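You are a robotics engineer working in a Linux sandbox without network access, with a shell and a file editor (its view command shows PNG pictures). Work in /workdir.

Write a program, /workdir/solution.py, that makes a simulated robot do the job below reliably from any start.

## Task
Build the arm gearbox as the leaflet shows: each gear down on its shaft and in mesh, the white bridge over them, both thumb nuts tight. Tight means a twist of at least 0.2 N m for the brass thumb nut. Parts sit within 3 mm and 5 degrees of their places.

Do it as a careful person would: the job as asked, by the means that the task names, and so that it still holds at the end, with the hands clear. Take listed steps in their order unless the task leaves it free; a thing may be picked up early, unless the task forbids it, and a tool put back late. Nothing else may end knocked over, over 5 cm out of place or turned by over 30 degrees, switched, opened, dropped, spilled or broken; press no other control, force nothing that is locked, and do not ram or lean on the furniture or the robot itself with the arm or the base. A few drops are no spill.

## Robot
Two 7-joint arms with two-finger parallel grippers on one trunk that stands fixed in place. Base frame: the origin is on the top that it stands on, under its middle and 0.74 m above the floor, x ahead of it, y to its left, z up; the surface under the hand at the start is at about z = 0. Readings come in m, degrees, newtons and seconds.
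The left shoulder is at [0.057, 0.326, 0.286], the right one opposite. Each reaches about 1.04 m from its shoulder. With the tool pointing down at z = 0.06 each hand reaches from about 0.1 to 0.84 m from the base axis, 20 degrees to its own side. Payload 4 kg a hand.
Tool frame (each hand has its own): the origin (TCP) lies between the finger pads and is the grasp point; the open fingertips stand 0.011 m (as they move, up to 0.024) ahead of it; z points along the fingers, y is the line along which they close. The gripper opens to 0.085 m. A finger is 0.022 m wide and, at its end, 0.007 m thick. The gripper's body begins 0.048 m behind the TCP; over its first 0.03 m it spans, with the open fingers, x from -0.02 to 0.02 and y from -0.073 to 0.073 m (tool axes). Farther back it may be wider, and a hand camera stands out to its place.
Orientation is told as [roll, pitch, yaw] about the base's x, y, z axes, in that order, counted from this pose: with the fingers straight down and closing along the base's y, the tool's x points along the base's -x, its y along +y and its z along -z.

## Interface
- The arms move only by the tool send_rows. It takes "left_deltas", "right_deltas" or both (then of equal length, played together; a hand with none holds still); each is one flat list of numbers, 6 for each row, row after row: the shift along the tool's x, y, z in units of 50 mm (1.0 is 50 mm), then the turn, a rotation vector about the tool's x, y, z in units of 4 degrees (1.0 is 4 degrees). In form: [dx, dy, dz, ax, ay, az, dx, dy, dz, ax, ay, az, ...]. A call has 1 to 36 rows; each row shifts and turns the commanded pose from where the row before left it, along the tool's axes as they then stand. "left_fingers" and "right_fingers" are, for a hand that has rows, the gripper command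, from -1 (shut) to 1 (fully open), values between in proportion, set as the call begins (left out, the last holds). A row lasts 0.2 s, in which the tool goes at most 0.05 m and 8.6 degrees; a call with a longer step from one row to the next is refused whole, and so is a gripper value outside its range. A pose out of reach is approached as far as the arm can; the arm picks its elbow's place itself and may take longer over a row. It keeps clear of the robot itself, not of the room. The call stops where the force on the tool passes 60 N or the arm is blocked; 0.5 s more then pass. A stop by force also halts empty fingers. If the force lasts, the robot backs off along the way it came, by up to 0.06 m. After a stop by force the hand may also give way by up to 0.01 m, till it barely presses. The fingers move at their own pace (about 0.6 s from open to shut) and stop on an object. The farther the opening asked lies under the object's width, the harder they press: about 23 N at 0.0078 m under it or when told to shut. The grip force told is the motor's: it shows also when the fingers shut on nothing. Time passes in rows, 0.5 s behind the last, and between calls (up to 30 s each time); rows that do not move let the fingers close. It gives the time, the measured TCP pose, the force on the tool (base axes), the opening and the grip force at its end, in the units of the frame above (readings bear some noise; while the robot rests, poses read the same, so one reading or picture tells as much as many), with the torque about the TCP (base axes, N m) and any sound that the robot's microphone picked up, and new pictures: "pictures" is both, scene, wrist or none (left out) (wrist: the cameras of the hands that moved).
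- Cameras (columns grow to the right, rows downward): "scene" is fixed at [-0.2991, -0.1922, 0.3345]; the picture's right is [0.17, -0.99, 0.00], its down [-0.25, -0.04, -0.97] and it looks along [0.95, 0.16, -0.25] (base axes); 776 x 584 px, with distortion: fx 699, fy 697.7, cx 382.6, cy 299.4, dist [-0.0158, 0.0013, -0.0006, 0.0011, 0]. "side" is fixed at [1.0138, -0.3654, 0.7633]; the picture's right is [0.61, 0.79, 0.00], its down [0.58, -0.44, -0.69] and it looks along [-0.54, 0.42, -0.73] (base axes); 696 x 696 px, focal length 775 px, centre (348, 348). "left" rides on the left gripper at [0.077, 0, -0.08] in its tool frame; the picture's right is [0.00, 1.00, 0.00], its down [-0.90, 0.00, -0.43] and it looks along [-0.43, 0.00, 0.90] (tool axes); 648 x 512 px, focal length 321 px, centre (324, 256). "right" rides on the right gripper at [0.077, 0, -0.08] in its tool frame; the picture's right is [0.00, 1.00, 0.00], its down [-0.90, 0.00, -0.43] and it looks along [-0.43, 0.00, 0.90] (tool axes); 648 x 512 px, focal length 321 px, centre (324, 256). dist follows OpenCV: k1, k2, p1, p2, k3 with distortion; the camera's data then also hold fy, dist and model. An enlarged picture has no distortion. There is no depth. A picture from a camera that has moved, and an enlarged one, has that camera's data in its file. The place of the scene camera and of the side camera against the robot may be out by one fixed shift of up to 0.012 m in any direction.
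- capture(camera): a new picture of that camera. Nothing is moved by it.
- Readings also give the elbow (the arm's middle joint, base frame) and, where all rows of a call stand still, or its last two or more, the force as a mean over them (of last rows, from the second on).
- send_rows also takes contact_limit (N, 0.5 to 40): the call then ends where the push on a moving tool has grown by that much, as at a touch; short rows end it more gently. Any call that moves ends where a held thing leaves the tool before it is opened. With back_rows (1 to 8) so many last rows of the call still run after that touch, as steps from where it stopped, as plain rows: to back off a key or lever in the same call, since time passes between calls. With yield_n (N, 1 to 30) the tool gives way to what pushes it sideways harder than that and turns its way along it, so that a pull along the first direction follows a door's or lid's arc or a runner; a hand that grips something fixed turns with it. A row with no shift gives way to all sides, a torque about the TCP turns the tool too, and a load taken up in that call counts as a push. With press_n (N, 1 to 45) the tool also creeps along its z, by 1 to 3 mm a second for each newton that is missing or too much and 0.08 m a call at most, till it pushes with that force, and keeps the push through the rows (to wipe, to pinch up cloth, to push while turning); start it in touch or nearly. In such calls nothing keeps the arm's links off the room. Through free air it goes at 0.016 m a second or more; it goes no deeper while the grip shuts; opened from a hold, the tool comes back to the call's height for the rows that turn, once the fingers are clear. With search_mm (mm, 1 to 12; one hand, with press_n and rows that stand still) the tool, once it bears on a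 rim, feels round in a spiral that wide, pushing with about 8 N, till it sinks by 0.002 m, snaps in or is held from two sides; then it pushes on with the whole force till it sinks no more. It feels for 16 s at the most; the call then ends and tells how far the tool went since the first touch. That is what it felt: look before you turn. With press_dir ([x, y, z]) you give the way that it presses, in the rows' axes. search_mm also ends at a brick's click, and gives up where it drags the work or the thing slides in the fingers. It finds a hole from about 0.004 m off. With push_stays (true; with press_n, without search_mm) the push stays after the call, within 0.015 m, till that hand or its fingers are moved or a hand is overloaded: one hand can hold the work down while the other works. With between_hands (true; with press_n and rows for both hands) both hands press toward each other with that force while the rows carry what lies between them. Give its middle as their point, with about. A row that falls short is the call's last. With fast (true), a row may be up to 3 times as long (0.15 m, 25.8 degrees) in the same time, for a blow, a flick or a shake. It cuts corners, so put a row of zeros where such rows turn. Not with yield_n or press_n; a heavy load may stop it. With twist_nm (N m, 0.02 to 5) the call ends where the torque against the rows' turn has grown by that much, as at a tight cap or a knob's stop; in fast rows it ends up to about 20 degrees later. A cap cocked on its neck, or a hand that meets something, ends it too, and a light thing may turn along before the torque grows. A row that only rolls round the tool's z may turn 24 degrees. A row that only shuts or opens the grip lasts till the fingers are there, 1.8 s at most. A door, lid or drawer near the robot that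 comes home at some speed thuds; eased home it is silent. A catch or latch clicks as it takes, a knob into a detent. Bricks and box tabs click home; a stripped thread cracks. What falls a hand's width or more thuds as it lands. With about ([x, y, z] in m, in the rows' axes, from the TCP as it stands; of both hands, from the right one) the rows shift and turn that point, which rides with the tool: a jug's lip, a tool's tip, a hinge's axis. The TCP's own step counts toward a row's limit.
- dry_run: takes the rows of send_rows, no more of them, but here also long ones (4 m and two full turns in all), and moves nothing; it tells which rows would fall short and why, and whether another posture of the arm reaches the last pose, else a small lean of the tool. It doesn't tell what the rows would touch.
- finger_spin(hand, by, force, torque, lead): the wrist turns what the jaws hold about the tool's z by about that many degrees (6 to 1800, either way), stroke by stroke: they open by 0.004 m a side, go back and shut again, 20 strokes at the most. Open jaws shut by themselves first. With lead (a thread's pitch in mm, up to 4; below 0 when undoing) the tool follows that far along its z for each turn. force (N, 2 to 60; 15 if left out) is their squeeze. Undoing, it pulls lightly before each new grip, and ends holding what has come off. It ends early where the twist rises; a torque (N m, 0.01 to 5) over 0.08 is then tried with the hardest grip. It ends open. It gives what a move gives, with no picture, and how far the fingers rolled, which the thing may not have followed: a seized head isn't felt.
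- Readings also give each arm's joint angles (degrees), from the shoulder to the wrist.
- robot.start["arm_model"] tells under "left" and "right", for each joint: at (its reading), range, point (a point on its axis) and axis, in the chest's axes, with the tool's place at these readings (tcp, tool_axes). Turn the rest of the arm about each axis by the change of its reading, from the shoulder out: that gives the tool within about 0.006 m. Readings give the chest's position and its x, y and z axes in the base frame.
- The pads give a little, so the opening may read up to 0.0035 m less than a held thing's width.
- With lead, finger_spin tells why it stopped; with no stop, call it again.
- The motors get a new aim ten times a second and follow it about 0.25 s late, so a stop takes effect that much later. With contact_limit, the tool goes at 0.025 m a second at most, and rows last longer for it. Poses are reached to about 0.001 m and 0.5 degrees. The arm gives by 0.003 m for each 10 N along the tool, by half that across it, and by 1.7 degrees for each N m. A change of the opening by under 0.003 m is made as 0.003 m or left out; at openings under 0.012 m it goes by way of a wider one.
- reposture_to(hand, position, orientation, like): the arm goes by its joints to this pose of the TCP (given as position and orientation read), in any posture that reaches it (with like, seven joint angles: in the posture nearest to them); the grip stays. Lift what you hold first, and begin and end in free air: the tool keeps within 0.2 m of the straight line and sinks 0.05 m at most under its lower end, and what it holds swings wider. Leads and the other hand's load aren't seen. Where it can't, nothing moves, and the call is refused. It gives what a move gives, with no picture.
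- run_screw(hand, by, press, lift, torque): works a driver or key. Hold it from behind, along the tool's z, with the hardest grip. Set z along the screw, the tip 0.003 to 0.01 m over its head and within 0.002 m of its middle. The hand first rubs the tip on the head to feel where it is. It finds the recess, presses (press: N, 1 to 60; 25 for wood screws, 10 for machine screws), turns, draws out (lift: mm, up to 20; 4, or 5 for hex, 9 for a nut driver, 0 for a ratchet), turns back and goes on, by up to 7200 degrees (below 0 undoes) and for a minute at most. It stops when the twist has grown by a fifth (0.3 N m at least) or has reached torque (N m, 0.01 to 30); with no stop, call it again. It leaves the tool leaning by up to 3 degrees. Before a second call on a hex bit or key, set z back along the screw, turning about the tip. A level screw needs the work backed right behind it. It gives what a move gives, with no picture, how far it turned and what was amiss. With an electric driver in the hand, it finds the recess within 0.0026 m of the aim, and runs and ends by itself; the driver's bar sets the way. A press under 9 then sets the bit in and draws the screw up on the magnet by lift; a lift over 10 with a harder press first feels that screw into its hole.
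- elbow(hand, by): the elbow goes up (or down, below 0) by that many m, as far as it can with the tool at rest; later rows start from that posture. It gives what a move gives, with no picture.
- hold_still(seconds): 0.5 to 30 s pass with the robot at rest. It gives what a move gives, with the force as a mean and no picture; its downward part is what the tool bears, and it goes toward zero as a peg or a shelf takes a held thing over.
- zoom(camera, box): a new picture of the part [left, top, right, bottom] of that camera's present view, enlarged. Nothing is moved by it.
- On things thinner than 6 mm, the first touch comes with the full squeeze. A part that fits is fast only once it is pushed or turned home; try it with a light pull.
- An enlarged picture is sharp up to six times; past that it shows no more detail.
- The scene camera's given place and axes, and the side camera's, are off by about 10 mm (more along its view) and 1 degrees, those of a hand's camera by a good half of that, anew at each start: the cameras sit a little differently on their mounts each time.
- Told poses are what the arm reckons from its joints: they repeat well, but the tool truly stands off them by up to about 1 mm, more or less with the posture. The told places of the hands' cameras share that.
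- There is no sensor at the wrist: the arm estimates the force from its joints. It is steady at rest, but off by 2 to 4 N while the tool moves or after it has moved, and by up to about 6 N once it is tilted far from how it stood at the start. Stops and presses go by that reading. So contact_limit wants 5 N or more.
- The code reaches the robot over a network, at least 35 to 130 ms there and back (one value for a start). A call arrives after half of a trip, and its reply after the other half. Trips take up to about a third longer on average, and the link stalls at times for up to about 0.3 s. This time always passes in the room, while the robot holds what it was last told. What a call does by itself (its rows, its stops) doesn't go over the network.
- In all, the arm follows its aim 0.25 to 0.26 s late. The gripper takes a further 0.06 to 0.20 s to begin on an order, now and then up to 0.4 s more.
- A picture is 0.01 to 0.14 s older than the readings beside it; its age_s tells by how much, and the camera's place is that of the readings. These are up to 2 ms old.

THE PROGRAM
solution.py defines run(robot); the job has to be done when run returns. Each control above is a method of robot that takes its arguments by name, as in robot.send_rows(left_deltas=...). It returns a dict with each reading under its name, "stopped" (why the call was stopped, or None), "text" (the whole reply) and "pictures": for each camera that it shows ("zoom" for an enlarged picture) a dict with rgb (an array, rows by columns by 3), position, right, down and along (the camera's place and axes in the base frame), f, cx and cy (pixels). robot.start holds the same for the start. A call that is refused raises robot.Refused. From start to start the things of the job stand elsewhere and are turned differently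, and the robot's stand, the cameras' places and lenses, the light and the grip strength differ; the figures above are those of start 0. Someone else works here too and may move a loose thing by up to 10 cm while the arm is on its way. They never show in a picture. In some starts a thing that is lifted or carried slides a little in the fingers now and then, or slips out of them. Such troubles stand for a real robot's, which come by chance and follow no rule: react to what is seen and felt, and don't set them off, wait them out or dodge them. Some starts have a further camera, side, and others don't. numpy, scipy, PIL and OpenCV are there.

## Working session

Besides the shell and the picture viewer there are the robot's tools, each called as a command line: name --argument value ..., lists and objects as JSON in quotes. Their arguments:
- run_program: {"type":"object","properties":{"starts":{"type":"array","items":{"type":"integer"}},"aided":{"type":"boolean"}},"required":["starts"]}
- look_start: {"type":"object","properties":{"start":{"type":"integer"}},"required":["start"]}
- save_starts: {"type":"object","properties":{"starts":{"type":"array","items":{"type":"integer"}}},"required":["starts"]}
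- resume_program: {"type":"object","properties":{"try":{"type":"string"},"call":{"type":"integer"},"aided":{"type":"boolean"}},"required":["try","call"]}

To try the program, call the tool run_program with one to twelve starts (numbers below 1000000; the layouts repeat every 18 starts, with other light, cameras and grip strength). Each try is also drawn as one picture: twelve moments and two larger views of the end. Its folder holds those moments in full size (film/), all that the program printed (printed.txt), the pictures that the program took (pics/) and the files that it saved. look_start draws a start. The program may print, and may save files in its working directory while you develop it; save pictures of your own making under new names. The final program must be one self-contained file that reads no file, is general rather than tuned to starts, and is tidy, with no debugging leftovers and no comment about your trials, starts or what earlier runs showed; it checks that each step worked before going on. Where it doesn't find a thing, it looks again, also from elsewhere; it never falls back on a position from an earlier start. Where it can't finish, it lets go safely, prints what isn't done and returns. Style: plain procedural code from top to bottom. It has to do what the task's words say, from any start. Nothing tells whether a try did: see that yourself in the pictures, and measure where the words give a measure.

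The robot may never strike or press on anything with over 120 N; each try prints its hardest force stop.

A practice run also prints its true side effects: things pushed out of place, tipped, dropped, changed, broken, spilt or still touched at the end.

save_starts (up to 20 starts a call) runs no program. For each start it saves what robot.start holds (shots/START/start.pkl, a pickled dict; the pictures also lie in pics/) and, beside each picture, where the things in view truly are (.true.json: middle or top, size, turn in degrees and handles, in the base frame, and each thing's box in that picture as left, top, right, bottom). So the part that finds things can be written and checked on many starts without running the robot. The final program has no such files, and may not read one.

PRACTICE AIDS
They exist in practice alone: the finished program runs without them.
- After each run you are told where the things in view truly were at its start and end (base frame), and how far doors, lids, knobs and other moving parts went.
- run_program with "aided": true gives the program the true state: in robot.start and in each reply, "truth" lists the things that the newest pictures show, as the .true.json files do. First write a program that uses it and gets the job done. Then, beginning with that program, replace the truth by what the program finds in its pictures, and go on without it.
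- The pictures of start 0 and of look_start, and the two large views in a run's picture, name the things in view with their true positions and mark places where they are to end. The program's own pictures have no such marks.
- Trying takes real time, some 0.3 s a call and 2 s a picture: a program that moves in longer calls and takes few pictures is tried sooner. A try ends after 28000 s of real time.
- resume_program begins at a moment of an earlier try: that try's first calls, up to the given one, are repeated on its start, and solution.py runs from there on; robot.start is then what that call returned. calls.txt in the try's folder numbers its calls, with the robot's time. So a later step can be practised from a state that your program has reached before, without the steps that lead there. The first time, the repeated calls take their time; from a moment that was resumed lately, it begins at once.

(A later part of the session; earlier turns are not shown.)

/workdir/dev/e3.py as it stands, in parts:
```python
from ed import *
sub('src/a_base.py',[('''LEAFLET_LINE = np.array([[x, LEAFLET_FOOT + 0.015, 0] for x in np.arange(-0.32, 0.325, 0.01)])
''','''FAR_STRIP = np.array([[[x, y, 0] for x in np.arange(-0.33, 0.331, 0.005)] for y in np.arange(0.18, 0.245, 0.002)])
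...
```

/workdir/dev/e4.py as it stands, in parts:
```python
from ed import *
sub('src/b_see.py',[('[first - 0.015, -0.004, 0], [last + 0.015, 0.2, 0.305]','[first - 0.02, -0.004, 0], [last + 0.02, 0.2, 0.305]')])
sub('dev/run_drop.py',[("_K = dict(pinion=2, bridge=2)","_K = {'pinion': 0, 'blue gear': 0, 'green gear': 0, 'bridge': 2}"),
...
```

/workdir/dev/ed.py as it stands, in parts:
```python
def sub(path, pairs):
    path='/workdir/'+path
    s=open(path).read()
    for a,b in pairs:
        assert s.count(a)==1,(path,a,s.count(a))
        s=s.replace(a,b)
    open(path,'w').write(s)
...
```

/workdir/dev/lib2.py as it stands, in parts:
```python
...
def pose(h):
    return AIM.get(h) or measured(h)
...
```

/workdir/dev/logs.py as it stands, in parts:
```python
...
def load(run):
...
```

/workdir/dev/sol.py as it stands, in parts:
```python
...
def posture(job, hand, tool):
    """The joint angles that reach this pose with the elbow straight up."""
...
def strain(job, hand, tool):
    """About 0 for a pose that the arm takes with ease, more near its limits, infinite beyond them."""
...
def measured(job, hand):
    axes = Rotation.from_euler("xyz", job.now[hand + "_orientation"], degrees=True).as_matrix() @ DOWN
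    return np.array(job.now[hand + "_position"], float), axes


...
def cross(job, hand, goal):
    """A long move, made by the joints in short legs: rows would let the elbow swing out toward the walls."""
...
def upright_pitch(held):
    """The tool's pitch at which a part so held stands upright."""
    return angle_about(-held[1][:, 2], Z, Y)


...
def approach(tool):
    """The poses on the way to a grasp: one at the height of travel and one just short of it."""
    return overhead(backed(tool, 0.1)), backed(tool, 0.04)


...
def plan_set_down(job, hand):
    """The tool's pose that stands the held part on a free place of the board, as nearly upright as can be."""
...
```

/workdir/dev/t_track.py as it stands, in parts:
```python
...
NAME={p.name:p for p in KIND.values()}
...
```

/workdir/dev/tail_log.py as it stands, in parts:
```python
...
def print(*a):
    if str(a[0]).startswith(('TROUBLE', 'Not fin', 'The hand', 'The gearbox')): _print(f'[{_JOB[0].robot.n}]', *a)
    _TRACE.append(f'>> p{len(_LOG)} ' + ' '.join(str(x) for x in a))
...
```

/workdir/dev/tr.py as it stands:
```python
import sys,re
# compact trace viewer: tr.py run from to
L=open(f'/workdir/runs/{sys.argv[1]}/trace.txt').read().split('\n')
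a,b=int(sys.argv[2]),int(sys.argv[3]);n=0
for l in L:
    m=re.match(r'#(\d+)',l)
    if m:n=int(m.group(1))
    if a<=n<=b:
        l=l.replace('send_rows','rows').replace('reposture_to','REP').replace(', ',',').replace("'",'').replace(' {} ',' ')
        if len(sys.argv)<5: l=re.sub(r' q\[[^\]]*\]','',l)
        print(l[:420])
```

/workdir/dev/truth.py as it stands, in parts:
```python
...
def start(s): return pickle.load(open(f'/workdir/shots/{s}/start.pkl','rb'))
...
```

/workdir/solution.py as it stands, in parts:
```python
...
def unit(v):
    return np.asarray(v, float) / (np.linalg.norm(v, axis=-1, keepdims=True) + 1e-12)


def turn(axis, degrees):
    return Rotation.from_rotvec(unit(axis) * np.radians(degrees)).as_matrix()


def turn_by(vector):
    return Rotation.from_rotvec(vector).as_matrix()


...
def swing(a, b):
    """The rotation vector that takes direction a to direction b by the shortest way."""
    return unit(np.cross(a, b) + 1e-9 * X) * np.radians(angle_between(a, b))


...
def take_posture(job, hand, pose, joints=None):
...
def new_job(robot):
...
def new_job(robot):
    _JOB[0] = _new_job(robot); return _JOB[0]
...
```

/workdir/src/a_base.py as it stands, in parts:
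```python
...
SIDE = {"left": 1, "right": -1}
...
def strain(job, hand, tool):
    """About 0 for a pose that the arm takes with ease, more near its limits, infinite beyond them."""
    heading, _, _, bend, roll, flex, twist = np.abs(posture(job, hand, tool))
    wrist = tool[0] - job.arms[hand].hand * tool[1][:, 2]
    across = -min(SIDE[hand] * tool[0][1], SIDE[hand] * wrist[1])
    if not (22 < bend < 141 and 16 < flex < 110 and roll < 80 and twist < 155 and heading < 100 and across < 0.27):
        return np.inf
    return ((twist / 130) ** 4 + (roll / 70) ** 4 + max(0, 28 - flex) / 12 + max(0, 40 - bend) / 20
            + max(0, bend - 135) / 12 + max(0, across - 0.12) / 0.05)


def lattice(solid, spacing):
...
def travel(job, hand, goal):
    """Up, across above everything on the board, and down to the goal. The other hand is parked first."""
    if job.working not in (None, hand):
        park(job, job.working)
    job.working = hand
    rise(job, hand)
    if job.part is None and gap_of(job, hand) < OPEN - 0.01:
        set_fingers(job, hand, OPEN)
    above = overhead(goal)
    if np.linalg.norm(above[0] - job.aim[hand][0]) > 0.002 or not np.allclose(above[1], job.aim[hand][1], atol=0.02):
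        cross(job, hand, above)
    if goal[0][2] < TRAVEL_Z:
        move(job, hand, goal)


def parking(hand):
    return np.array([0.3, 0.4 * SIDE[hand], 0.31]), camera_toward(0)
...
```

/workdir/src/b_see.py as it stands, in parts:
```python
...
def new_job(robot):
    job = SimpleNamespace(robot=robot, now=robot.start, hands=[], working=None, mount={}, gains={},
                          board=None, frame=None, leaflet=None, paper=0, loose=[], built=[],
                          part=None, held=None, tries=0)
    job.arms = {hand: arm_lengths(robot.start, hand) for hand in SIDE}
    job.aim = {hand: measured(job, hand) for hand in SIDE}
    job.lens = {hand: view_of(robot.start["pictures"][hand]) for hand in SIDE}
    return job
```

run_program --starts '[19,22,30,39,41,46]' --aided true

```text
start 19: the program ran to its end; ended at 787 s after 468 calls; force stops 0; side effects: none; picture: runs/026_start19/film.png
truly, at the start (base frame, m): motor pinion middle [0.231, -0.25, 0.019], turned 15.0 degrees; blue double gear middle [0.232, 0.415, 0.019], turned 30.0 degrees; yellow double gear middle [0.299, -0.086, 0.019], turned -84.0 degrees; output gear middle [0.344, 0.402, 0.019], turned 41.0 degrees; shaft bridge middle [0.37, -0.155, 0.025], turned -90.0 degrees; brass thumb nut middle [0.422, 0.085, 0.017], turned -142.0 degrees; brass thumb nut middle [0.457, 0.336, 0.012], turned -58.0 degrees; gearbox leaflet middle [0.606, 0.057, 0.133], turned -90.0 degrees; gearbox frame middle [0.27, 0.07, 0.065], turned -90.0 degrees; gearbox board middle [0.3, 0.07, 0.01], turned -90.0 degrees
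truly, at the end (base frame, m): motor pinion middle [0.27, 0.122, 0.074], turned -105.0 degrees; blue double gear middle [0.27, 0.087, 0.074], turned -158.0 degrees; yellow double gear middle [0.27, 0.053, 0.084], turned -135.0 degrees; output gear middle [0.27, 0.018, 0.093], turned -71.0 degrees; shaft bridge middle [0.325, 0.09, 0.07], turned 16.0 degrees; brass thumb nut middle [0.422, 0.085, 0.017], turned -142.0 degrees; brass thumb nut middle [0.457, 0.336, 0.012], turned -58.0 degrees; gearbox frame middle [0.27, 0.07, 0.065], turned -90.0 degrees
[168] == DROP yellow gear flip [0.18 0.01]
[281] == DROP bridge frame [-0.01 -0.01]
[461] Not finished, because the bridge is not to be seen. Not done: fitting the bridge, fitting the thumb nut, fitting the thumb nut, tightening the thumb nuts.
rss 484

start 22: the program ran to its end; ended at 644 s after 407 calls; force stops 0; side effects: none; picture: runs/026_start22/film.png
truly, at the start (base frame, m): motor pinion middle [0.66, -0.171, 0.009], turned -74.0 degrees; blue double gear middle [0.558, -0.127, 0.019], turned -147.0 degrees; yellow double gear middle [0.595, 0.064, 0.019], turned 105.0 degrees; output gear middle [0.188, 0.068, 0.019], turned 160.0 degrees; shaft bridge middle [0.755, 0.07, 0.025], turned 0.0 degrees; brass thumb nut middle [0.532, 0.077, 0.017], turned -167.0 degrees; brass thumb nut middle [0.298, 0.141, 0.017], turned 11.0 degrees; gearbox leaflet middle [0.513, 0.301, 0.133], turned 3.0 degrees; gearbox frame middle [0.53, -0.03, 0.065], turned 0.0 degrees; gearbox board middle [0.53, 0.0, 0.01], turned 0.0 degrees
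truly, at the end (base frame, m): motor pinion middle [0.478, -0.03, 0.074], turned 151.0 degrees; blue double gear middle [0.513, -0.03, 0.074], turned -140.0 degrees; yellow double gear middle [0.547, -0.03, 0.084], turned 120.0 degrees; output gear middle [0.582, -0.03, 0.093], turned 82.0 degrees; shaft bridge middle [0.52, -0.076, 0.062], turned -41.0 degrees; brass thumb nut middle [0.532, 0.077, 0.017], turned -167.0 degrees; brass thumb nut middle [0.298, 0.141, 0.017], turned 11.0 degrees; gearbox leaflet middle [0.513, 0.301, 0.133], turned 3.0 degrees
[140] == DROP yellow gear flip [ 0.22 -0.06]
[253] == DROP bridge frame [-0.01 -0.04]
[399] Not finished, because the bridge is not to be seen. Not done: fitting the bridge, fitting the thumb nut, fitting the thumb nut, tightening the thumb nuts.
rss 567

start 30: the program ran to its end; ended at 339 s after 165 calls; force stops 0; side effects: gb orange is still touched; picture: runs/026_start30/film.png
truly, at the start (base frame, m): motor pinion middle [0.173, -0.133, 0.01], turned -63.0 degrees; blue double gear middle [0.205, 0.056, 0.019], turned -115.0 degrees; yellow double gear middle [0.438, 0.0, 0.019], turned -4.0 degrees; output gear middle [0.34, 0.248, 0.019], turned 139.0 degrees; shaft bridge middle [0.42, -0.205, 0.025], turned -90.0 degrees; brass thumb nut middle [0.431, 0.12, 0.017], turned 46.0 degrees; brass thumb nut middle [0.481, 0.274, 0.017], turned 33.0 degrees; gearbox frame middle [0.32, 0.02, 0.065], turned -90.0 degrees; gearbox leaflet middle [0.652, 0.069, 0.133], turned -86.0 degrees; gearbox board middle [0.35, 0.02, 0.01], turned -90.0 degrees
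truly, at the end (base frame, m): motor pinion middle [0.426, 0.248, 0.158], turned -111.0 degrees; blue double gear middle [0.205, 0.056, 0.019], turned -115.0 degrees; yellow double gear middle [0.438, 0.0, 0.019], turned -4.0 degrees; output gear middle [0.34, 0.248, 0.019], turned 139.0 degrees; shaft bridge middle [0.42, -0.205, 0.025], turned -90.0 degrees; brass thumb nut middle [0.431, 0.12, 0.017], turned 46.0 degrees; brass thumb nut middle [0.481, 0.274, 0.017], turned 33.0 degrees; gearbox frame middle [0.32, 0.02, 0.065], turned -90.0 degrees; gearbox leaflet middle [0.652, 0.069, 0.133], turned -86.0 degrees; gearbox board middle [0.35, 0.02, 0.01], turned -90.0 degrees
[112] it found no way there; nothing moved
[115] it found no way there; nothing moved
[135] Not finished, because the pinion could not be fitted. Not done: fitting the pinion, fitting the blue gear, fitting the yellow gear, fitting the green gear, fitting the br
[140] The hand could not be parked.
rss 284

start 39: the program ran to its end; ended at 1155 s after 635 calls; force stops 0; side effects: none; picture: runs/026_start39/film.png
truly, at the start (base frame, m): motor pinion middle [0.136, 0.122, 0.009], turned -127.0 degrees; blue double gear middle [0.139, 0.034, 0.016], turned -25.0 degrees; yellow double gear middle [0.446, 0.028, 0.019], turned -10.0 degrees; output gear middle [0.275, 0.404, 0.019], turned -84.0 degrees; shaft bridge middle [0.37, -0.155, 0.025], turned -90.0 degrees; brass thumb nut middle [0.448, 0.107, 0.017], turned -61.0 degrees; brass thumb nut middle [0.381, 0.329, 0.017], turned 78.0 degrees; gearbox leaflet middle [0.6, 0.032, 0.133], turned -88.0 degrees; gearbox frame middle [0.27, 0.07, 0.065], turned -90.0 degrees; gearbox board middle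 [0.3, 0.07, 0.01], turned -90.0 degrees
truly, at the end (base frame, m): motor pinion middle [0.27, 0.122, 0.074], turned -142.0 degrees; blue double gear middle [0.27, 0.087, 0.074], turned -114.0 degrees; yellow double gear middle [0.27, 0.053, 0.084], turned -65.0 degrees; output gear middle [0.27, 0.019, 0.093], turned 171.0 degrees; shaft bridge middle [0.27, 0.07, 0.108], turned 90.0 degrees; brass thumb nut middle [0.27, -0.022, 0.125], turned 59.0 degrees; brass thumb nut middle [0.27, 0.162, 0.125], turned 44.0 degrees; gearbox frame middle [0.27, 0.07, 0.065], turned -90.0 degrees
[159] == DROP yellow gear flip [0.19 0.09]
[330] == DROP bridge frame [-0.07 -0.06]
[358] == DROP bridge flip [-0.16  0.03]
[427] == DROP thumb nut frame [ 0.12 -0.03]
[456] == DROP thumb nut frame [-0.04 -0.02]
[524] == DROP thumb nut frame [-0.05 -0.08]
[584] == DROP thumb nut frame [ 0.11 -0.07]
[628] The gearbox is built and both thumb nuts are tight.
rss 530

start 41: the program ran to its end; ended at 899 s after 577 calls; force stops 0; side effects: none; picture: runs/026_start41/film.png
truly, at the start (base frame, m): motor pinion middle [0.692, -0.167, 0.009], turned 80.0 degrees; blue double gear middle [0.389, -0.145, 0.019], turned 147.0 degrees; yellow double gear middle [0.685, 0.017, 0.019], turned 98.0 degrees; output gear middle [0.203, 0.083, 0.019], turned 97.0 degrees; shaft bridge middle [0.755, 0.07, 0.025], turned 0.0 degrees; brass thumb nut middle [0.518, 0.047, 0.017], turned 91.0 degrees; brass thumb nut middle [0.269, 0.141, 0.017], turned 79.0 degrees; gearbox leaflet middle [0.531, 0.305, 0.133], turned -3.0 degrees; gearbox frame middle [0.53, -0.03, 0.065], turned 0.0 degrees; gearbox board middle [0.53, 0.0, 0.01], turned 0.0 degrees
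truly, at the end (base frame, m): motor pinion middle [0.479, -0.03, 0.074], turned -99.0 degrees; blue double gear middle [0.513, -0.03, 0.074], turned 70.0 degrees; yellow double gear middle [0.547, -0.03, 0.084], turned 134.0 degrees; output gear middle [0.582, -0.03, 0.093], turned 22.0 degrees; shaft bridge middle [0.444, -0.126, 0.043], turned -99.0 degrees; brass thumb nut middle [0.518, 0.047, 0.017], turned 91.0 degrees; brass thumb nut middle [0.269, 0.141, 0.017], turned 79.0 degrees; gearbox leaflet middle [0.531, 0.305, 0.133], turned -3.0 degrees
[57] the right hand did not get there (stopped (right hand): the held thing left the tool)
[110] the right hand did not get there (stopped in row 4 (right hand): the held thing left the tool)
[251] == DROP yellow gear flip [0.26 0.03]
[387] == DROP bridge frame [-0.04 -0.07]
[569] Not finished, because the bridge is not to be seen. Not done: fitting the bridge, fitting the thumb nut, fitting the thumb nut, tightening the thumb nuts.
rss 747

start 46: the program ran to its end; ended at 739 s after 479 calls; force stops 0; side effects: none; picture: runs/026_start46/film.png
truly, at the start (base frame, m): motor pinion middle [0.683, -0.125, 0.019], turned 1.0 degrees; blue double gear middle [0.402, -0.121, 0.019], turned -99.0 degrees; yellow double gear middle [0.634, 0.146, 0.019], turned 22.0 degrees; output gear middle [0.269, 0.047, 0.019], turned 167.0 degrees; shaft bridge middle [0.755, 0.07, 0.025], turned 0.0 degrees; brass thumb nut middle [0.543, 0.148, 0.017], turned 167.0 degrees; brass thumb nut middle [0.285, 0.125, 0.017], turned -163.0 degrees; gearbox leaflet middle [0.55, 0.304, 0.133], turned -4.0 degrees; gearbox frame middle [0.53, -0.03, 0.065], turned 0.0 degrees; gearbox board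 middle [0.53, 0.0, 0.01], turned 0.0 degrees
truly, at the end (base frame, m): motor pinion middle [0.478, -0.03, 0.074], turned -75.0 degrees; blue double gear middle [0.513, -0.03, 0.074], turned -106.0 degrees; yellow double gear middle [0.547, -0.03, 0.084], turned 107.0 degrees; output gear middle [0.582, -0.03, 0.093], turned 105.0 degrees; shaft bridge middle [0.645, -0.024, 0.022], turned 89.0 degrees; brass thumb nut middle [0.543, 0.148, 0.017], turned 167.0 degrees; brass thumb nut middle [0.285, 0.125, 0.017], turned -163.0 degrees; gearbox leaflet middle [0.55, 0.304, 0.133], turned -4.0 degrees
[141] == DROP yellow gear flip [ 0.16 -0.04]
[201] the green gear has moved
[270] == DROP bridge frame [0.12 0.02]
[471] Not finished, because the bridge is not to be seen. Not done: fitting the bridge, fitting the thumb nut, fitting the thumb nut, tightening the thumb nuts.
rss 479
```

```bash
cd /workdir/dev; python3 tr.py 026_start30 62 116 q | cut -c1-330
```

```text
#63 p15 t=176.3 REP right at [0.1129,-0.1116,0.1798] [0.0,0.0,-121.8] F[-0.3,-1.4,0.4] T[0.37,0.12,0.06] gap 0.0851 0.0 q[38,1,-38,133,1,46,-18] 
>> p17 pinion at [ 0.1813 -0.1317  0.0138],tilted 110 (0.95)
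#68 p17 t=188.2 REP right at [0.1722,-0.1041,0.1799] [-14.0,-0.7,8.6] F[0.6,-2.2,0.4] T[0.28,0.07,-0.11] gap 0.0851 0.0 q[69,12,-4,122,9,59,111] 
#69 p17 t=189.5 rows right {right_fingers: 0.011764705882352677} at [0.1752,-0.1186,0.0689] [-14.2,-0.7,8.6] F[-0.6,-0.7,1.1] T[0.22,0.0,0.06] gap 0.0437 0.1 q[70,27,0,132,13,34,106] 
>> p18 pinion before the fingers: off by [ 0.5 -0.5 -1.4] mm (0.89)
#72 p18 t=193.6 rows right {contact_limit: 6.0} at [0.1773,-0.1286,0.0287] [-14.1,-0.7,8.6] F[-0.4,-2.1,-1.2] T[0.17,-0.06,0.02] gap 0.0437 0.0 q[71,33,2,135,16,24,104] 
#73 p18 t=195.5 rows right {right_fingers: -1.0} at [0.1773,-0.1286,0.0287] [-14.1,-0.7,8.6] F[-0.3,-2.0,-1.3] T[0.16,-0.06,0.02] gap 0.0229 39.9 q[71,33,2,135,16,24,104] 
#74 p18 t=196.4 rows right at [0.1768,-0.1285,0.0535] [-14.0,-0.7,8.6] F[1.0,-1.1,-0.4] T[0.18,0.2,-0.19] gap 0.0229 40.1 q[69,29,0,134,15,30,105] 
#75 p18 t=198.0 rows right at [0.1723,-0.1046,0.1801] [-14.0,-0.7,8.6] F[0.0,-0.7,-1.6] T[0.04,-0.02,-0.16] gap 0.0229 40.0 q[69,12,-3,122,9,59,111] 
>> p19 pinion in the fingers: slid [ 1.   0.  -1.5] mm,turned [ 0.   0.3 -0.1] (0.85)
#78 p19 t=202.8 REP right at [0.2705,-0.0275,0.1796] [0.6,6.1,-22.4] F[-1.7,-2.4,0.5] T[0.39,-0.24,0.02] gap 0.0229 40.0 q[50,18,0,111,-7,52,112] 
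#79 p19 t=204.6 REP right at [0.3686,0.0504,0.1797] [3.4,23.4,-46.9] F[-2.1,-2.4,0.1] T[0.31,-0.07,0.0] gap 0.0229 40.0 q[35,31,-2,95,-28,56,112] 
#80 p19 t=206.3 REP right at [0.4665,0.1269,0.1796] [0.2,41.8,-59.9] F[-3.4,-2.7,-0.3] T[0.44,-0.19,-0.42] gap 0.0229 39.7 q[28,47,-1,73,-45,68,112] 
#83 p20 t=211.4 rows right at [0.4329,0.1858,0.0755] [0.4,41.7,-59.7] F[-3.0,-3.7,0.9] T[0.59,-0.33,-0.23] gap 0.0229 39.5 q[33,56,-4,76,-50,55,117] 
#84 p20 t=214.9 rows right {contact_limit: 6.0} at [0.4323,0.1855,0.0355] [0.1,41.9,-59.8] F[-3.9,-4.3,5.9] T[0.38,-0.02,-0.2] gap 0.0229 40.3 q[33,61,-5,76,-50,52,120] 
#85 p20 t=216.5 rows right {right_fingers: -0.17882352941176471} at [0.4323,0.1855,0.0354] [0.2,41.8,-59.8] F[-2.9,-2.3,0.5] T[0.43,-0.12,-0.2] gap 0.0352 0.0 q[33,60,-5,76,-50,52,120] 
#86 p20 t=217.6 rows right at [0.4463,0.1614,0.0617] [0.2,41.8,-59.9] F[-0.5,-3.5,0.2] T[0.46,0.11,-0.07] gap 0.0352 0.1 q[30,58,-4,77,-49,55,120] 
#87 p20 t=219.3 rows right at [0.4456,0.1622,0.1803] [0.2,41.6,-59.9] F[-2.5,-2.8,-0.3] T[0.59,0.02,-0.29] gap 0.0352 0.0 q[32,47,-2,73,-45,65,109] 
#88 p20 t=220.7 rows right {right_fingers: 1.0} at [0.4461,0.1623,0.1804] [0.2,41.7,-59.9] F[-0.9,-2.1,1.5] T[0.37,-0.01,-0.11] gap 0.0851 0.0 q[32,47,-2,73,-45,65,109] 
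#89 p20 t=222.6 REP right at [0.4098,0.0214,0.2127] [-14.4,28.1,-88.8] F[-1.6,-1.3,-0.6] T[0.32,0.05,-0.03] gap 0.0851 0.1 q[25,31,-2,92,-34,64,86] 
#90 p20 t=224.5 REP right at [0.373,-0.1193,0.2449] [-16.0,13.5,-111.5] F[-0.7,-1.1,0.0] T[0.28,0.08,0.07] gap 0.0851 0.1 q[17,16,-1,104,-22,66,63] 
#91 p20 t=226.4 REP right at [0.3368,-0.2604,0.2771] [-10.4,2.0,-140.3] F[-1.3,-2.2,0.6] T[0.46,-0.04,-0.09] gap 0.0851 0.0 q[6,2,3,111,-10,71,40] 
#92 p20 t=228.4 REP right at [0.2999,-0.4,0.3102] [-0.3,0.2,-180.0] F[-0.2,1.3,0.9] T[-0.02,0.09,-0.14] gap 0.0851 0.1 q[-15,-7,2,113,0,74,17] 
#93 p20 t=230.5 REP left at [0.3648,0.3653,0.1799] [-0.1,0.0,159.6] F[-0.2,0.4,1.8] T[-0.04,-0.16,0.19] gap 0.0851 0.0 q[-9,10,-3,122,1,48,26] 
#98 p22 t=235.2 REP left at [0.3157,0.2343,0.1799] [-0.2,0.1,159.7] F[-0.1,1.3,-2.3] T[-0.12,-0.01,-0.04] gap 0.0851 0.2 q[19,6,-2,127,1,47,-1] 
>> p24 pinion at [0.4184 0.1986 0.0234],tilted 111 (0.94)
#103 p24 t=245.4 REP left at [0.4294,0.2531,0.1797] [-14.9,-20.7,-67.2] F[-2.6,-1.3,-0.2] T[0.07,-0.1,0.42] gap 0.0851 0.0 q[-6,24,2,108,-28,61,-86] 
#104 p24 t=246.8 rows left {left_fingers: 0.011764705882352677} at [0.4235,0.2282,0.0787] [-15.1,-20.9,-67.2] F[-0.8,0.3,0.1] T[0.05,0.1,0.07] gap 0.0429 0.0 q[-6,35,-2,115,-35,44,-78] 
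>> p25 pinion before the fingers: off by [0.8 0.4 0.3] mm (0.95)
#107 p25 t=250.9 rows left {contact_limit: 6.0} at [0.4203,0.2115,0.0417] [-15.0,-20.9,-67.2] F[-1.8,-1.6,0.1] T[0.14,-0.08,0.34] gap 0.0429 0.1 q[-5,40,-4,117,-38,37,-75] 
#108 p25 t=252.2 rows left {left_fingers: -1.0} at [0.4202,0.2113,0.0417] [-15.0,-20.9,-67.2] F[-1.9,-1.6,0.7] T[0.15,-0.06,0.34] gap 0.0226 39.9 q[-5,40,-4,117,-38,37,-75] 
#109 p25 t=253.2 rows left at [0.4208,0.2118,0.0674] [-15.0,-20.9,-67.3] F[-1.8,-0.3,-1.1] T[-0.05,-0.07,0.12] gap 0.0226 40.1 q[-4,36,-3,116,-37,41,-78] 
#110 p25 t=255.1 rows left at [0.4302,0.254,0.1803] [-15.0,-20.9,-67.2] F[-0.4,-1.7,-1.3] T[0.2,0.21,0.04] gap 0.0226 40.3 q[-6,24,3,108,-28,62,-85] 
>> p26 pinion in the fingers: slid [-0.1 -0.1 -0.1] mm,turned [ 0.  -0.3 -0.1] (0.88)
>> p26 TROUBLE it found no way there; nothing moved
>> p27 pinion in the fingers: slid [ 0.1  0.  -0.1] mm,turned [ 0. -0. -0.] (0.87)
>> p27 TROUBLE it found no way there; nothing moved
>> p27 TROUBLE it found no way there; nothing moved
>> p27 TROUBLE it found no way there; nothing moved
>> p27 TROUBLE it found no way there; nothing moved
>> p27 TROUBLE it found no way there; nothing moved
>> p27 TROUBLE it found no way there; nothing moved
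>> p27 TROUBLE it found no way there; nothing moved
>> p27 TROUBLE it found no way there; nothing moved
>> p27 TROUBLE it found no way there; nothing moved
>> p27 TROUBLE it found no way there; nothing moved
>> p27 TROUBLE it found no way there; nothing moved
>> p27 TROUBLE it found no way there; nothing moved
>> p27 TROUBLE it found no way there; nothing moved
>> p27 TROUBLE it found no way there; nothing moved
>> p27 TROUBLE it found no way there; nothing moved
>> p27 TROUBLE it found no way there; nothing moved
>> p27 TROUBLE it found no way there; nothing moved
>> p27 TROUBLE it found no way there; nothing moved
>> p27 TROUBLE it found no way there; nothing moved
>> p27 TROUBLE it found no way there; nothing moved
>> p27 TROUBLE it found no way there; nothing moved
>> p27 Not finished,because the pinion could not be fitted. Not done: fitting the pinion,fitting the blue gear,fitting the yellow gear,fitting the green gear,fitting the bridge,fitting the thumb nut,fitting the thumb nut,tightening the thumb nuts.
>> p27 TROUBLE it found no way there; nothing moved
>> p27 TROUBLE it found no way there; nothing moved
>> p27 TROUBLE it found no way there; nothing moved
>> p27 The hand could not be parked.
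```

```bash
cd /workdir/dev; cat t_track.py | head -12; cat > t_sd.py <<'EOF'
import sys
from t_track import *
job,log=load(sys.argv[1]);job.part=NAME[job.part.name];job.loose=[(NAME[p.name],q) for p,q in job.loose];job.now=log[-1]['now'];h=job.working
tool=plan_set_down(job,h);print(upright_pitch(job.held))
import sol
def tp(job,hand,pose,joints=None): print(pose[0].round(3),pose[1][:,2].round(2),posture(job,hand,pose).round(),strain(job,hand,pose),'wrist',(pose[0]-job.arms[hand].hand*pose[1][:,2]).round(2))
sol.take_posture=tp
tp(job,h,job.aim[h]);cross(job,h,approach(tool)[0]);tp(job,h,tool)
EOF
python3 t_sd.py 026_start30; python3 - <<'EOF'
import pickle
d=pickle.load(open('/workdir/shots/0/start.pkl','rb'));print(d['arm_model']['left']['range'])
EOF
```

```text
import sys
from logs import *
NAME={p.name:p for p in KIND.values()}
def setup(job,l,extra=None):
    st=l['state'];job.part=NAME.get(st['part']);job.held=st['held'];job.frame=st['frame']
    n=st['built']+(job.part is None);v=view(job,l);v.screens+=held_solids(job,v.tool)
    return v,steps()[:n]
if __name__=='__main__':
  ims=[]
  for spec in sys.argv[1:]:
    run,i=spec.split(':');job,log=load(run);l=log[int(i)];v,built=setup(job,l)
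    _,f,s=fit_frame([v],built,job.mount[l['cam']],job.frame,.003)
90.29520366053454
[0.43  0.254 0.18 ] [-0.11 -0.42 -0.9 ] [ -8.  24.   0. 108. -27.  61. -86.] 0.2178644333762754 wrist [0.46 0.38 0.46]
[0.492 0.274 0.18 ] [-0.33 -0.58 -0.74] [-13.  44.   0.  81. -29.  87. 143.] 1.4930997879101364 wrist [0.6  0.45 0.41]
[0.459 0.216 0.037] [-0.33 -0.58 -0.74] [ -7.  54.   0.  94. -36.  65. 152.] 1.955942304509579 wrist [0.56 0.39 0.27]
[[-175.0, 175.0], [-126.0, 126.0], [-175.0, 175.0], [2.0, 145.0], [-175.0, 175.0], [-117.0, 117.0], [-175.0, 175.0]]
```

```bash
cd /workdir/dev; cat > t_q.py <<'EOF'
import re,glob,numpy as np
D=[];Q=[]
for f in sorted(glob.glob('/workdir/runs/02*/trace.txt')):
    last={}
    for l in open(f):
        m=re.match(r'#\d+ p\d+ t=\S+ (\w+) (\w+) .* q(\[.*?\])',l)
        if 'no way' in l and last: print(f,last);last={}
        if not m: continue
        q=np.array(eval(m[3]));Q.append(q)
        if m[1]=='reposture_to' and m[2] in last and last[m[2]][5]>0: D.append((abs(q[6]-last[m[2]][6]),last[m[2]].tolist(),q.tolist()))
        last[m[2]]=q
for d in sorted(D)[-14:]: print(d)
Q=np.array(Q)
for t in range(-180,180,20):
    s=Q[(Q[:,6]>=t)&(Q[:,6]<t+20)];print(t,len(s) and s[:,5].max(),end='; ')
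EOF
python3 t_q.py; grep -l "no way" ../runs/*/trace.txt ../runs/*/printed.txt
```

```text
/workdir/runs/026_start30/trace.txt {'left': array([ -6,  24,   3, 108, -28,  62, -85]), 'right': array([-15,  -7,   2, 113,   0,  74,  17])}
(np.int64(180), [70, 25, 25, 100, -13, 58, -99], [36, 16, -3, 113, 1, 51, 81])
(np.int64(180), [71, 34, 20, 84, -12, 64, -94], [48, 24, 0, 100, 0, 56, 86])
(np.int64(181), [72, 35, 20, 84, -12, 64, -95], [47, 24, -2, 100, 1, 56, 86])
(np.int64(182), [13, 33, -57, 104, 32, 60, 104], [61, 29, -1, 91, 0, 60, -78])
(np.int64(182), [43, 54, -1, 52, -21, 95, -46], [34, 52, 1, 77, -50, 88, 136])
(np.int64(182), [71, 25, 26, 102, -12, 56, -100], [37, 16, -2, 113, 1, 51, 82])
(np.int64(182), [74, 26, 19, 98, -10, 58, -97], [50, 16, 0, 113, 0, 51, 85])
(np.int64(183), [75, 26, 20, 98, -10, 57, -97], [50, 16, 0, 113, 0, 51, 86])
(np.int64(184), [72, 22, 19, 106, -9, 54, -94], [42, 12, -2, 119, 0, 49, 90])
(np.int64(185), [72, 21, 18, 106, -8, 55, -95], [42, 12, -3, 118, 1, 50, 90])
(np.int64(186), [98, 16, 104, 107, -16, 78, -170], [-16, -7, 1, 113, 0, 74, 16])
(np.int64(186), [98, 16, 104, 107, -16, 78, -170], [-12, -7, 4, 113, 0, 75, 16])
(np.int64(197), [17, 19, -2, 110, 8, 53, 67], [22, 34, 3, 81, 4, 68, -130])
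(np.int64(237), [58, 24, 1, 100, -1, 56, 108], [55, 24, 2, 99, -1, 58, -129])
-180 93; -160 95; -140 99; -120 102; -100 82; -80 94; -60 95; -40 89; -20 109; 0 100; 20 89; 40 84; 60 94; 80 78; 100 86; 120 105; 140 88; 160 74; ../runs/026_start30/trace.txt
../runs/026_start30/printed.txt
```

```bash
cd /workdir; sed -n 108,116p runs/026_start30/calls.txt | cut -c1-260; cat src/*.py > solution.py; cat >> solution.py <<'EOF'


def run(robot):
    job = new_job(robot); h = 'left'
    z = unit([-0.33, -0.58, -0.74]); axes = turn_by(swing(job.aim[h][1][:, 2], z)) @ job.aim[h][1]
    home = job.aim[h]
    def pose(tw, p=[0.492, 0.274, 0.18]):
        p = np.array(p); return p, axes @ turn(Z, tw - posture(job, h, (p, axes))[6])
    for tw, p in ((143, [0.492, 0.274, 0.18]), (120, [0.492, 0.274, 0.18]), (60, [0.492, 0.274, 0.18]), (0, [0.492, 0.274, 0.18]), (-80, [0.492, 0.274, 0.18]), (143, [0.44, 0.274, 0.18]), (143, [0.492, 0.274, 0.25])):
        try:
            take_posture(job, h, pose(tw, p)); print(tw, p, 'ok', job.now['left_joint angles']); take_posture(job, h, home)
        except Exception as e: print(tw, p, e)
EOF
```

```text
108 252.2 s send_rows
109 253.2 s send_rows
110 255.1 s send_rows
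111 256.1 s hold_still
112 256.2 s zoom
113 260.0 s hold_still
114 261.1 s hold_still
115 261.1 s zoom
116 264.7 s hold_still
```

resume_program --try "026_start30" --call 111 --aided true

```text
start 30: the program crashed; ended at 256 s after 0 calls; force stops 0; side effects: gb orange is still touched; picture: runs/027_start30/film.png
truly, at the start (base frame, m): motor pinion middle [0.173, -0.133, 0.01], turned -63.0 degrees; blue double gear middle [0.205, 0.056, 0.019], turned -115.0 degrees; yellow double gear middle [0.438, 0.0, 0.019], turned -4.0 degrees; output gear middle [0.34, 0.248, 0.019], turned 139.0 degrees; shaft bridge middle [0.42, -0.205, 0.025], turned -90.0 degrees; brass thumb nut middle [0.431, 0.12, 0.017], turned 46.0 degrees; brass thumb nut middle [0.481, 0.274, 0.017], turned 33.0 degrees; gearbox frame middle [0.32, 0.02, 0.065], turned -90.0 degrees; gearbox leaflet middle [0.652, 0.069, 0.133], turned -86.0 degrees; gearbox board middle [0.35, 0.02, 0.01], turned -90.0 degrees
truly, at the end (base frame, m): motor pinion middle [0.426, 0.248, 0.158], turned -110.0 degrees; blue double gear middle [0.205, 0.056, 0.019], turned -115.0 degrees; yellow double gear middle [0.438, 0.0, 0.019], turned -4.0 degrees; output gear middle [0.34, 0.248, 0.019], turned 139.0 degrees; shaft bridge middle [0.42, -0.205, 0.025], turned -90.0 degrees; brass thumb nut middle [0.431, 0.12, 0.017], turned 46.0 degrees; brass thumb nut middle [0.481, 0.274, 0.017], turned 33.0 degrees; gearbox frame middle [0.32, 0.02, 0.065], turned -90.0 degrees; gearbox leaflet middle [0.652, 0.069, 0.133], turned -86.0 degrees; gearbox board middle [0.35, 0.02, 0.01], turned -90.0 degrees
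Traceback (most recent call last):
  File "solution.py", line 1476, in run
    job = new_job(robot); h = 'left'
  File "solution.py", line 728, in new_job
    job.lens = {hand: view_of(robot.start["pictures"][hand]) for hand in SIDE}
                              ~~~~~~~~~~~~~~~~~~~~~~~^^^^^^
KeyError: 'left'
```

```bash
cd /workdir; python3 - <<'EOF'
import pickle,sys
sys.path.insert(0,'dev')
from sol import *
d=pickle.load(open('runs/026_start30/log.pkl','rb'))['job'];a=d['arms']['left']
s=open('solution.py').read()
s=s.replace("job = new_job(robot); h = 'left'",f"h = 'left'; job = SimpleNamespace(robot=robot, now=robot.start, arms=dict(left=SimpleNamespace(shoulder=np.array({a.shoulder.tolist()}), upper={a.upper}, fore={a.fore}, hand={a.hand}))); job.aim = dict(left=measured(job, h))")
open('solution.py','w').write(s);print(a)
EOF
```

```text
namespace(shoulder=array([0.06  , 0.33  , 0.2857]), upper=np.float64(0.4208178465797286), fore=np.float64(0.3143527477214093), hand=np.float64(0.3095002584813137))
```

resume_program --try "026_start30" --call 111 --aided true

```text
start 30: the program ran to its end; ended at 310 s after 11 calls; force stops 0; side effects: gb orange is still touched; picture: runs/028_start30/film.png
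truly, at the start (base frame, m): motor pinion middle [0.173, -0.133, 0.01], turned -63.0 degrees; blue double gear middle [0.205, 0.056, 0.019], turned -115.0 degrees; yellow double gear middle [0.438, 0.0, 0.019], turned -4.0 degrees; output gear middle [0.34, 0.248, 0.019], turned 139.0 degrees; shaft bridge middle [0.42, -0.205, 0.025], turned -90.0 degrees; brass thumb nut middle [0.431, 0.12, 0.017], turned 46.0 degrees; brass thumb nut middle [0.481, 0.274, 0.017], turned 33.0 degrees; gearbox frame middle [0.32, 0.02, 0.065], turned -90.0 degrees; gearbox leaflet middle [0.652, 0.069, 0.133], turned -86.0 degrees; gearbox board middle [0.35, 0.02, 0.01], turned -90.0 degrees
truly, at the end (base frame, m): motor pinion middle [0.426, 0.249, 0.158], turned -111.0 degrees; blue double gear middle [0.205, 0.056, 0.019], turned -115.0 degrees; yellow double gear middle [0.438, 0.0, 0.019], turned -4.0 degrees; output gear middle [0.34, 0.248, 0.019], turned 139.0 degrees; shaft bridge middle [0.42, -0.205, 0.025], turned -90.0 degrees; brass thumb nut middle [0.431, 0.12, 0.017], turned 46.0 degrees; brass thumb nut middle [0.481, 0.274, 0.017], turned 33.0 degrees; gearbox frame middle [0.32, 0.02, 0.065], turned -90.0 degrees; gearbox leaflet middle [0.652, 0.069, 0.133], turned -86.0 degrees; gearbox board middle [0.35, 0.02, 0.01], turned -90.0 degrees
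143 [0.492, 0.274, 0.18] it found no way there; nothing moved
120 [0.492, 0.274, 0.18] ok [-14.4, 43.9, -2.4, 80.9, -28.1, 86.6, 118.6]
60 [0.492, 0.274, 0.18] ok [-12.8, 43.7, 0.5, 81.1, -29.6, 87.3, 60.1]
0 [0.492, 0.274, 0.18] ok [-13.4, 43.7, -0.2, 81.3, -29.3, 86.9, -0.4]
-80 [0.492, 0.274, 0.18] ok [-12.9, 43.7, 0.4, 81.2, -29.5, 87.1, -79.8]
143 [0.44, 0.274, 0.18] it found no way there; nothing moved
143 [0.492, 0.274, 0.25] it found no way there; nothing moved
```

```bash
cd /workdir/dev; cat > e5.py <<'EOF'
from ed import *
sub('src/a_base.py',[('''    heading, _, _, bend, roll, flex, twist = np.abs(posture(job, hand, tool))
''','''    joints = posture(job, hand, tool)
    heading, _, _, bend, roll, flex, twist = np.abs(joints)
'''),('''            + max(0, bend - 135) / 12 + max(0, across - 0.12) / 0.05)
''','''            + max(0, bend - 135) / 12 + max(0, across - 0.12) / 0.05
            + 3 * sum(np.abs(joints - other).max() < 15 for other in job.refused[hand]))
'''),('''        cross(job, hand, above)
''','''        try:
            cross(job, hand, above)
        except job.robot.Refused:
            job.refused[hand].append(posture(job, hand, above))
            raise
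'''),('''more near its limits, infinite beyond them."""''','''more near its limits or near a posture that it has
    refused, infinite beyond its limits."""''')])
sub('src/b_see.py',[('''    job.aim = {hand: measured''','''    job.refused = {hand: [] for hand in SIDE}
    job.aim = {hand: measured''')])
EOF
python3 e5.py; cd ..; sh mk.sh
```

```text
(no output)
```

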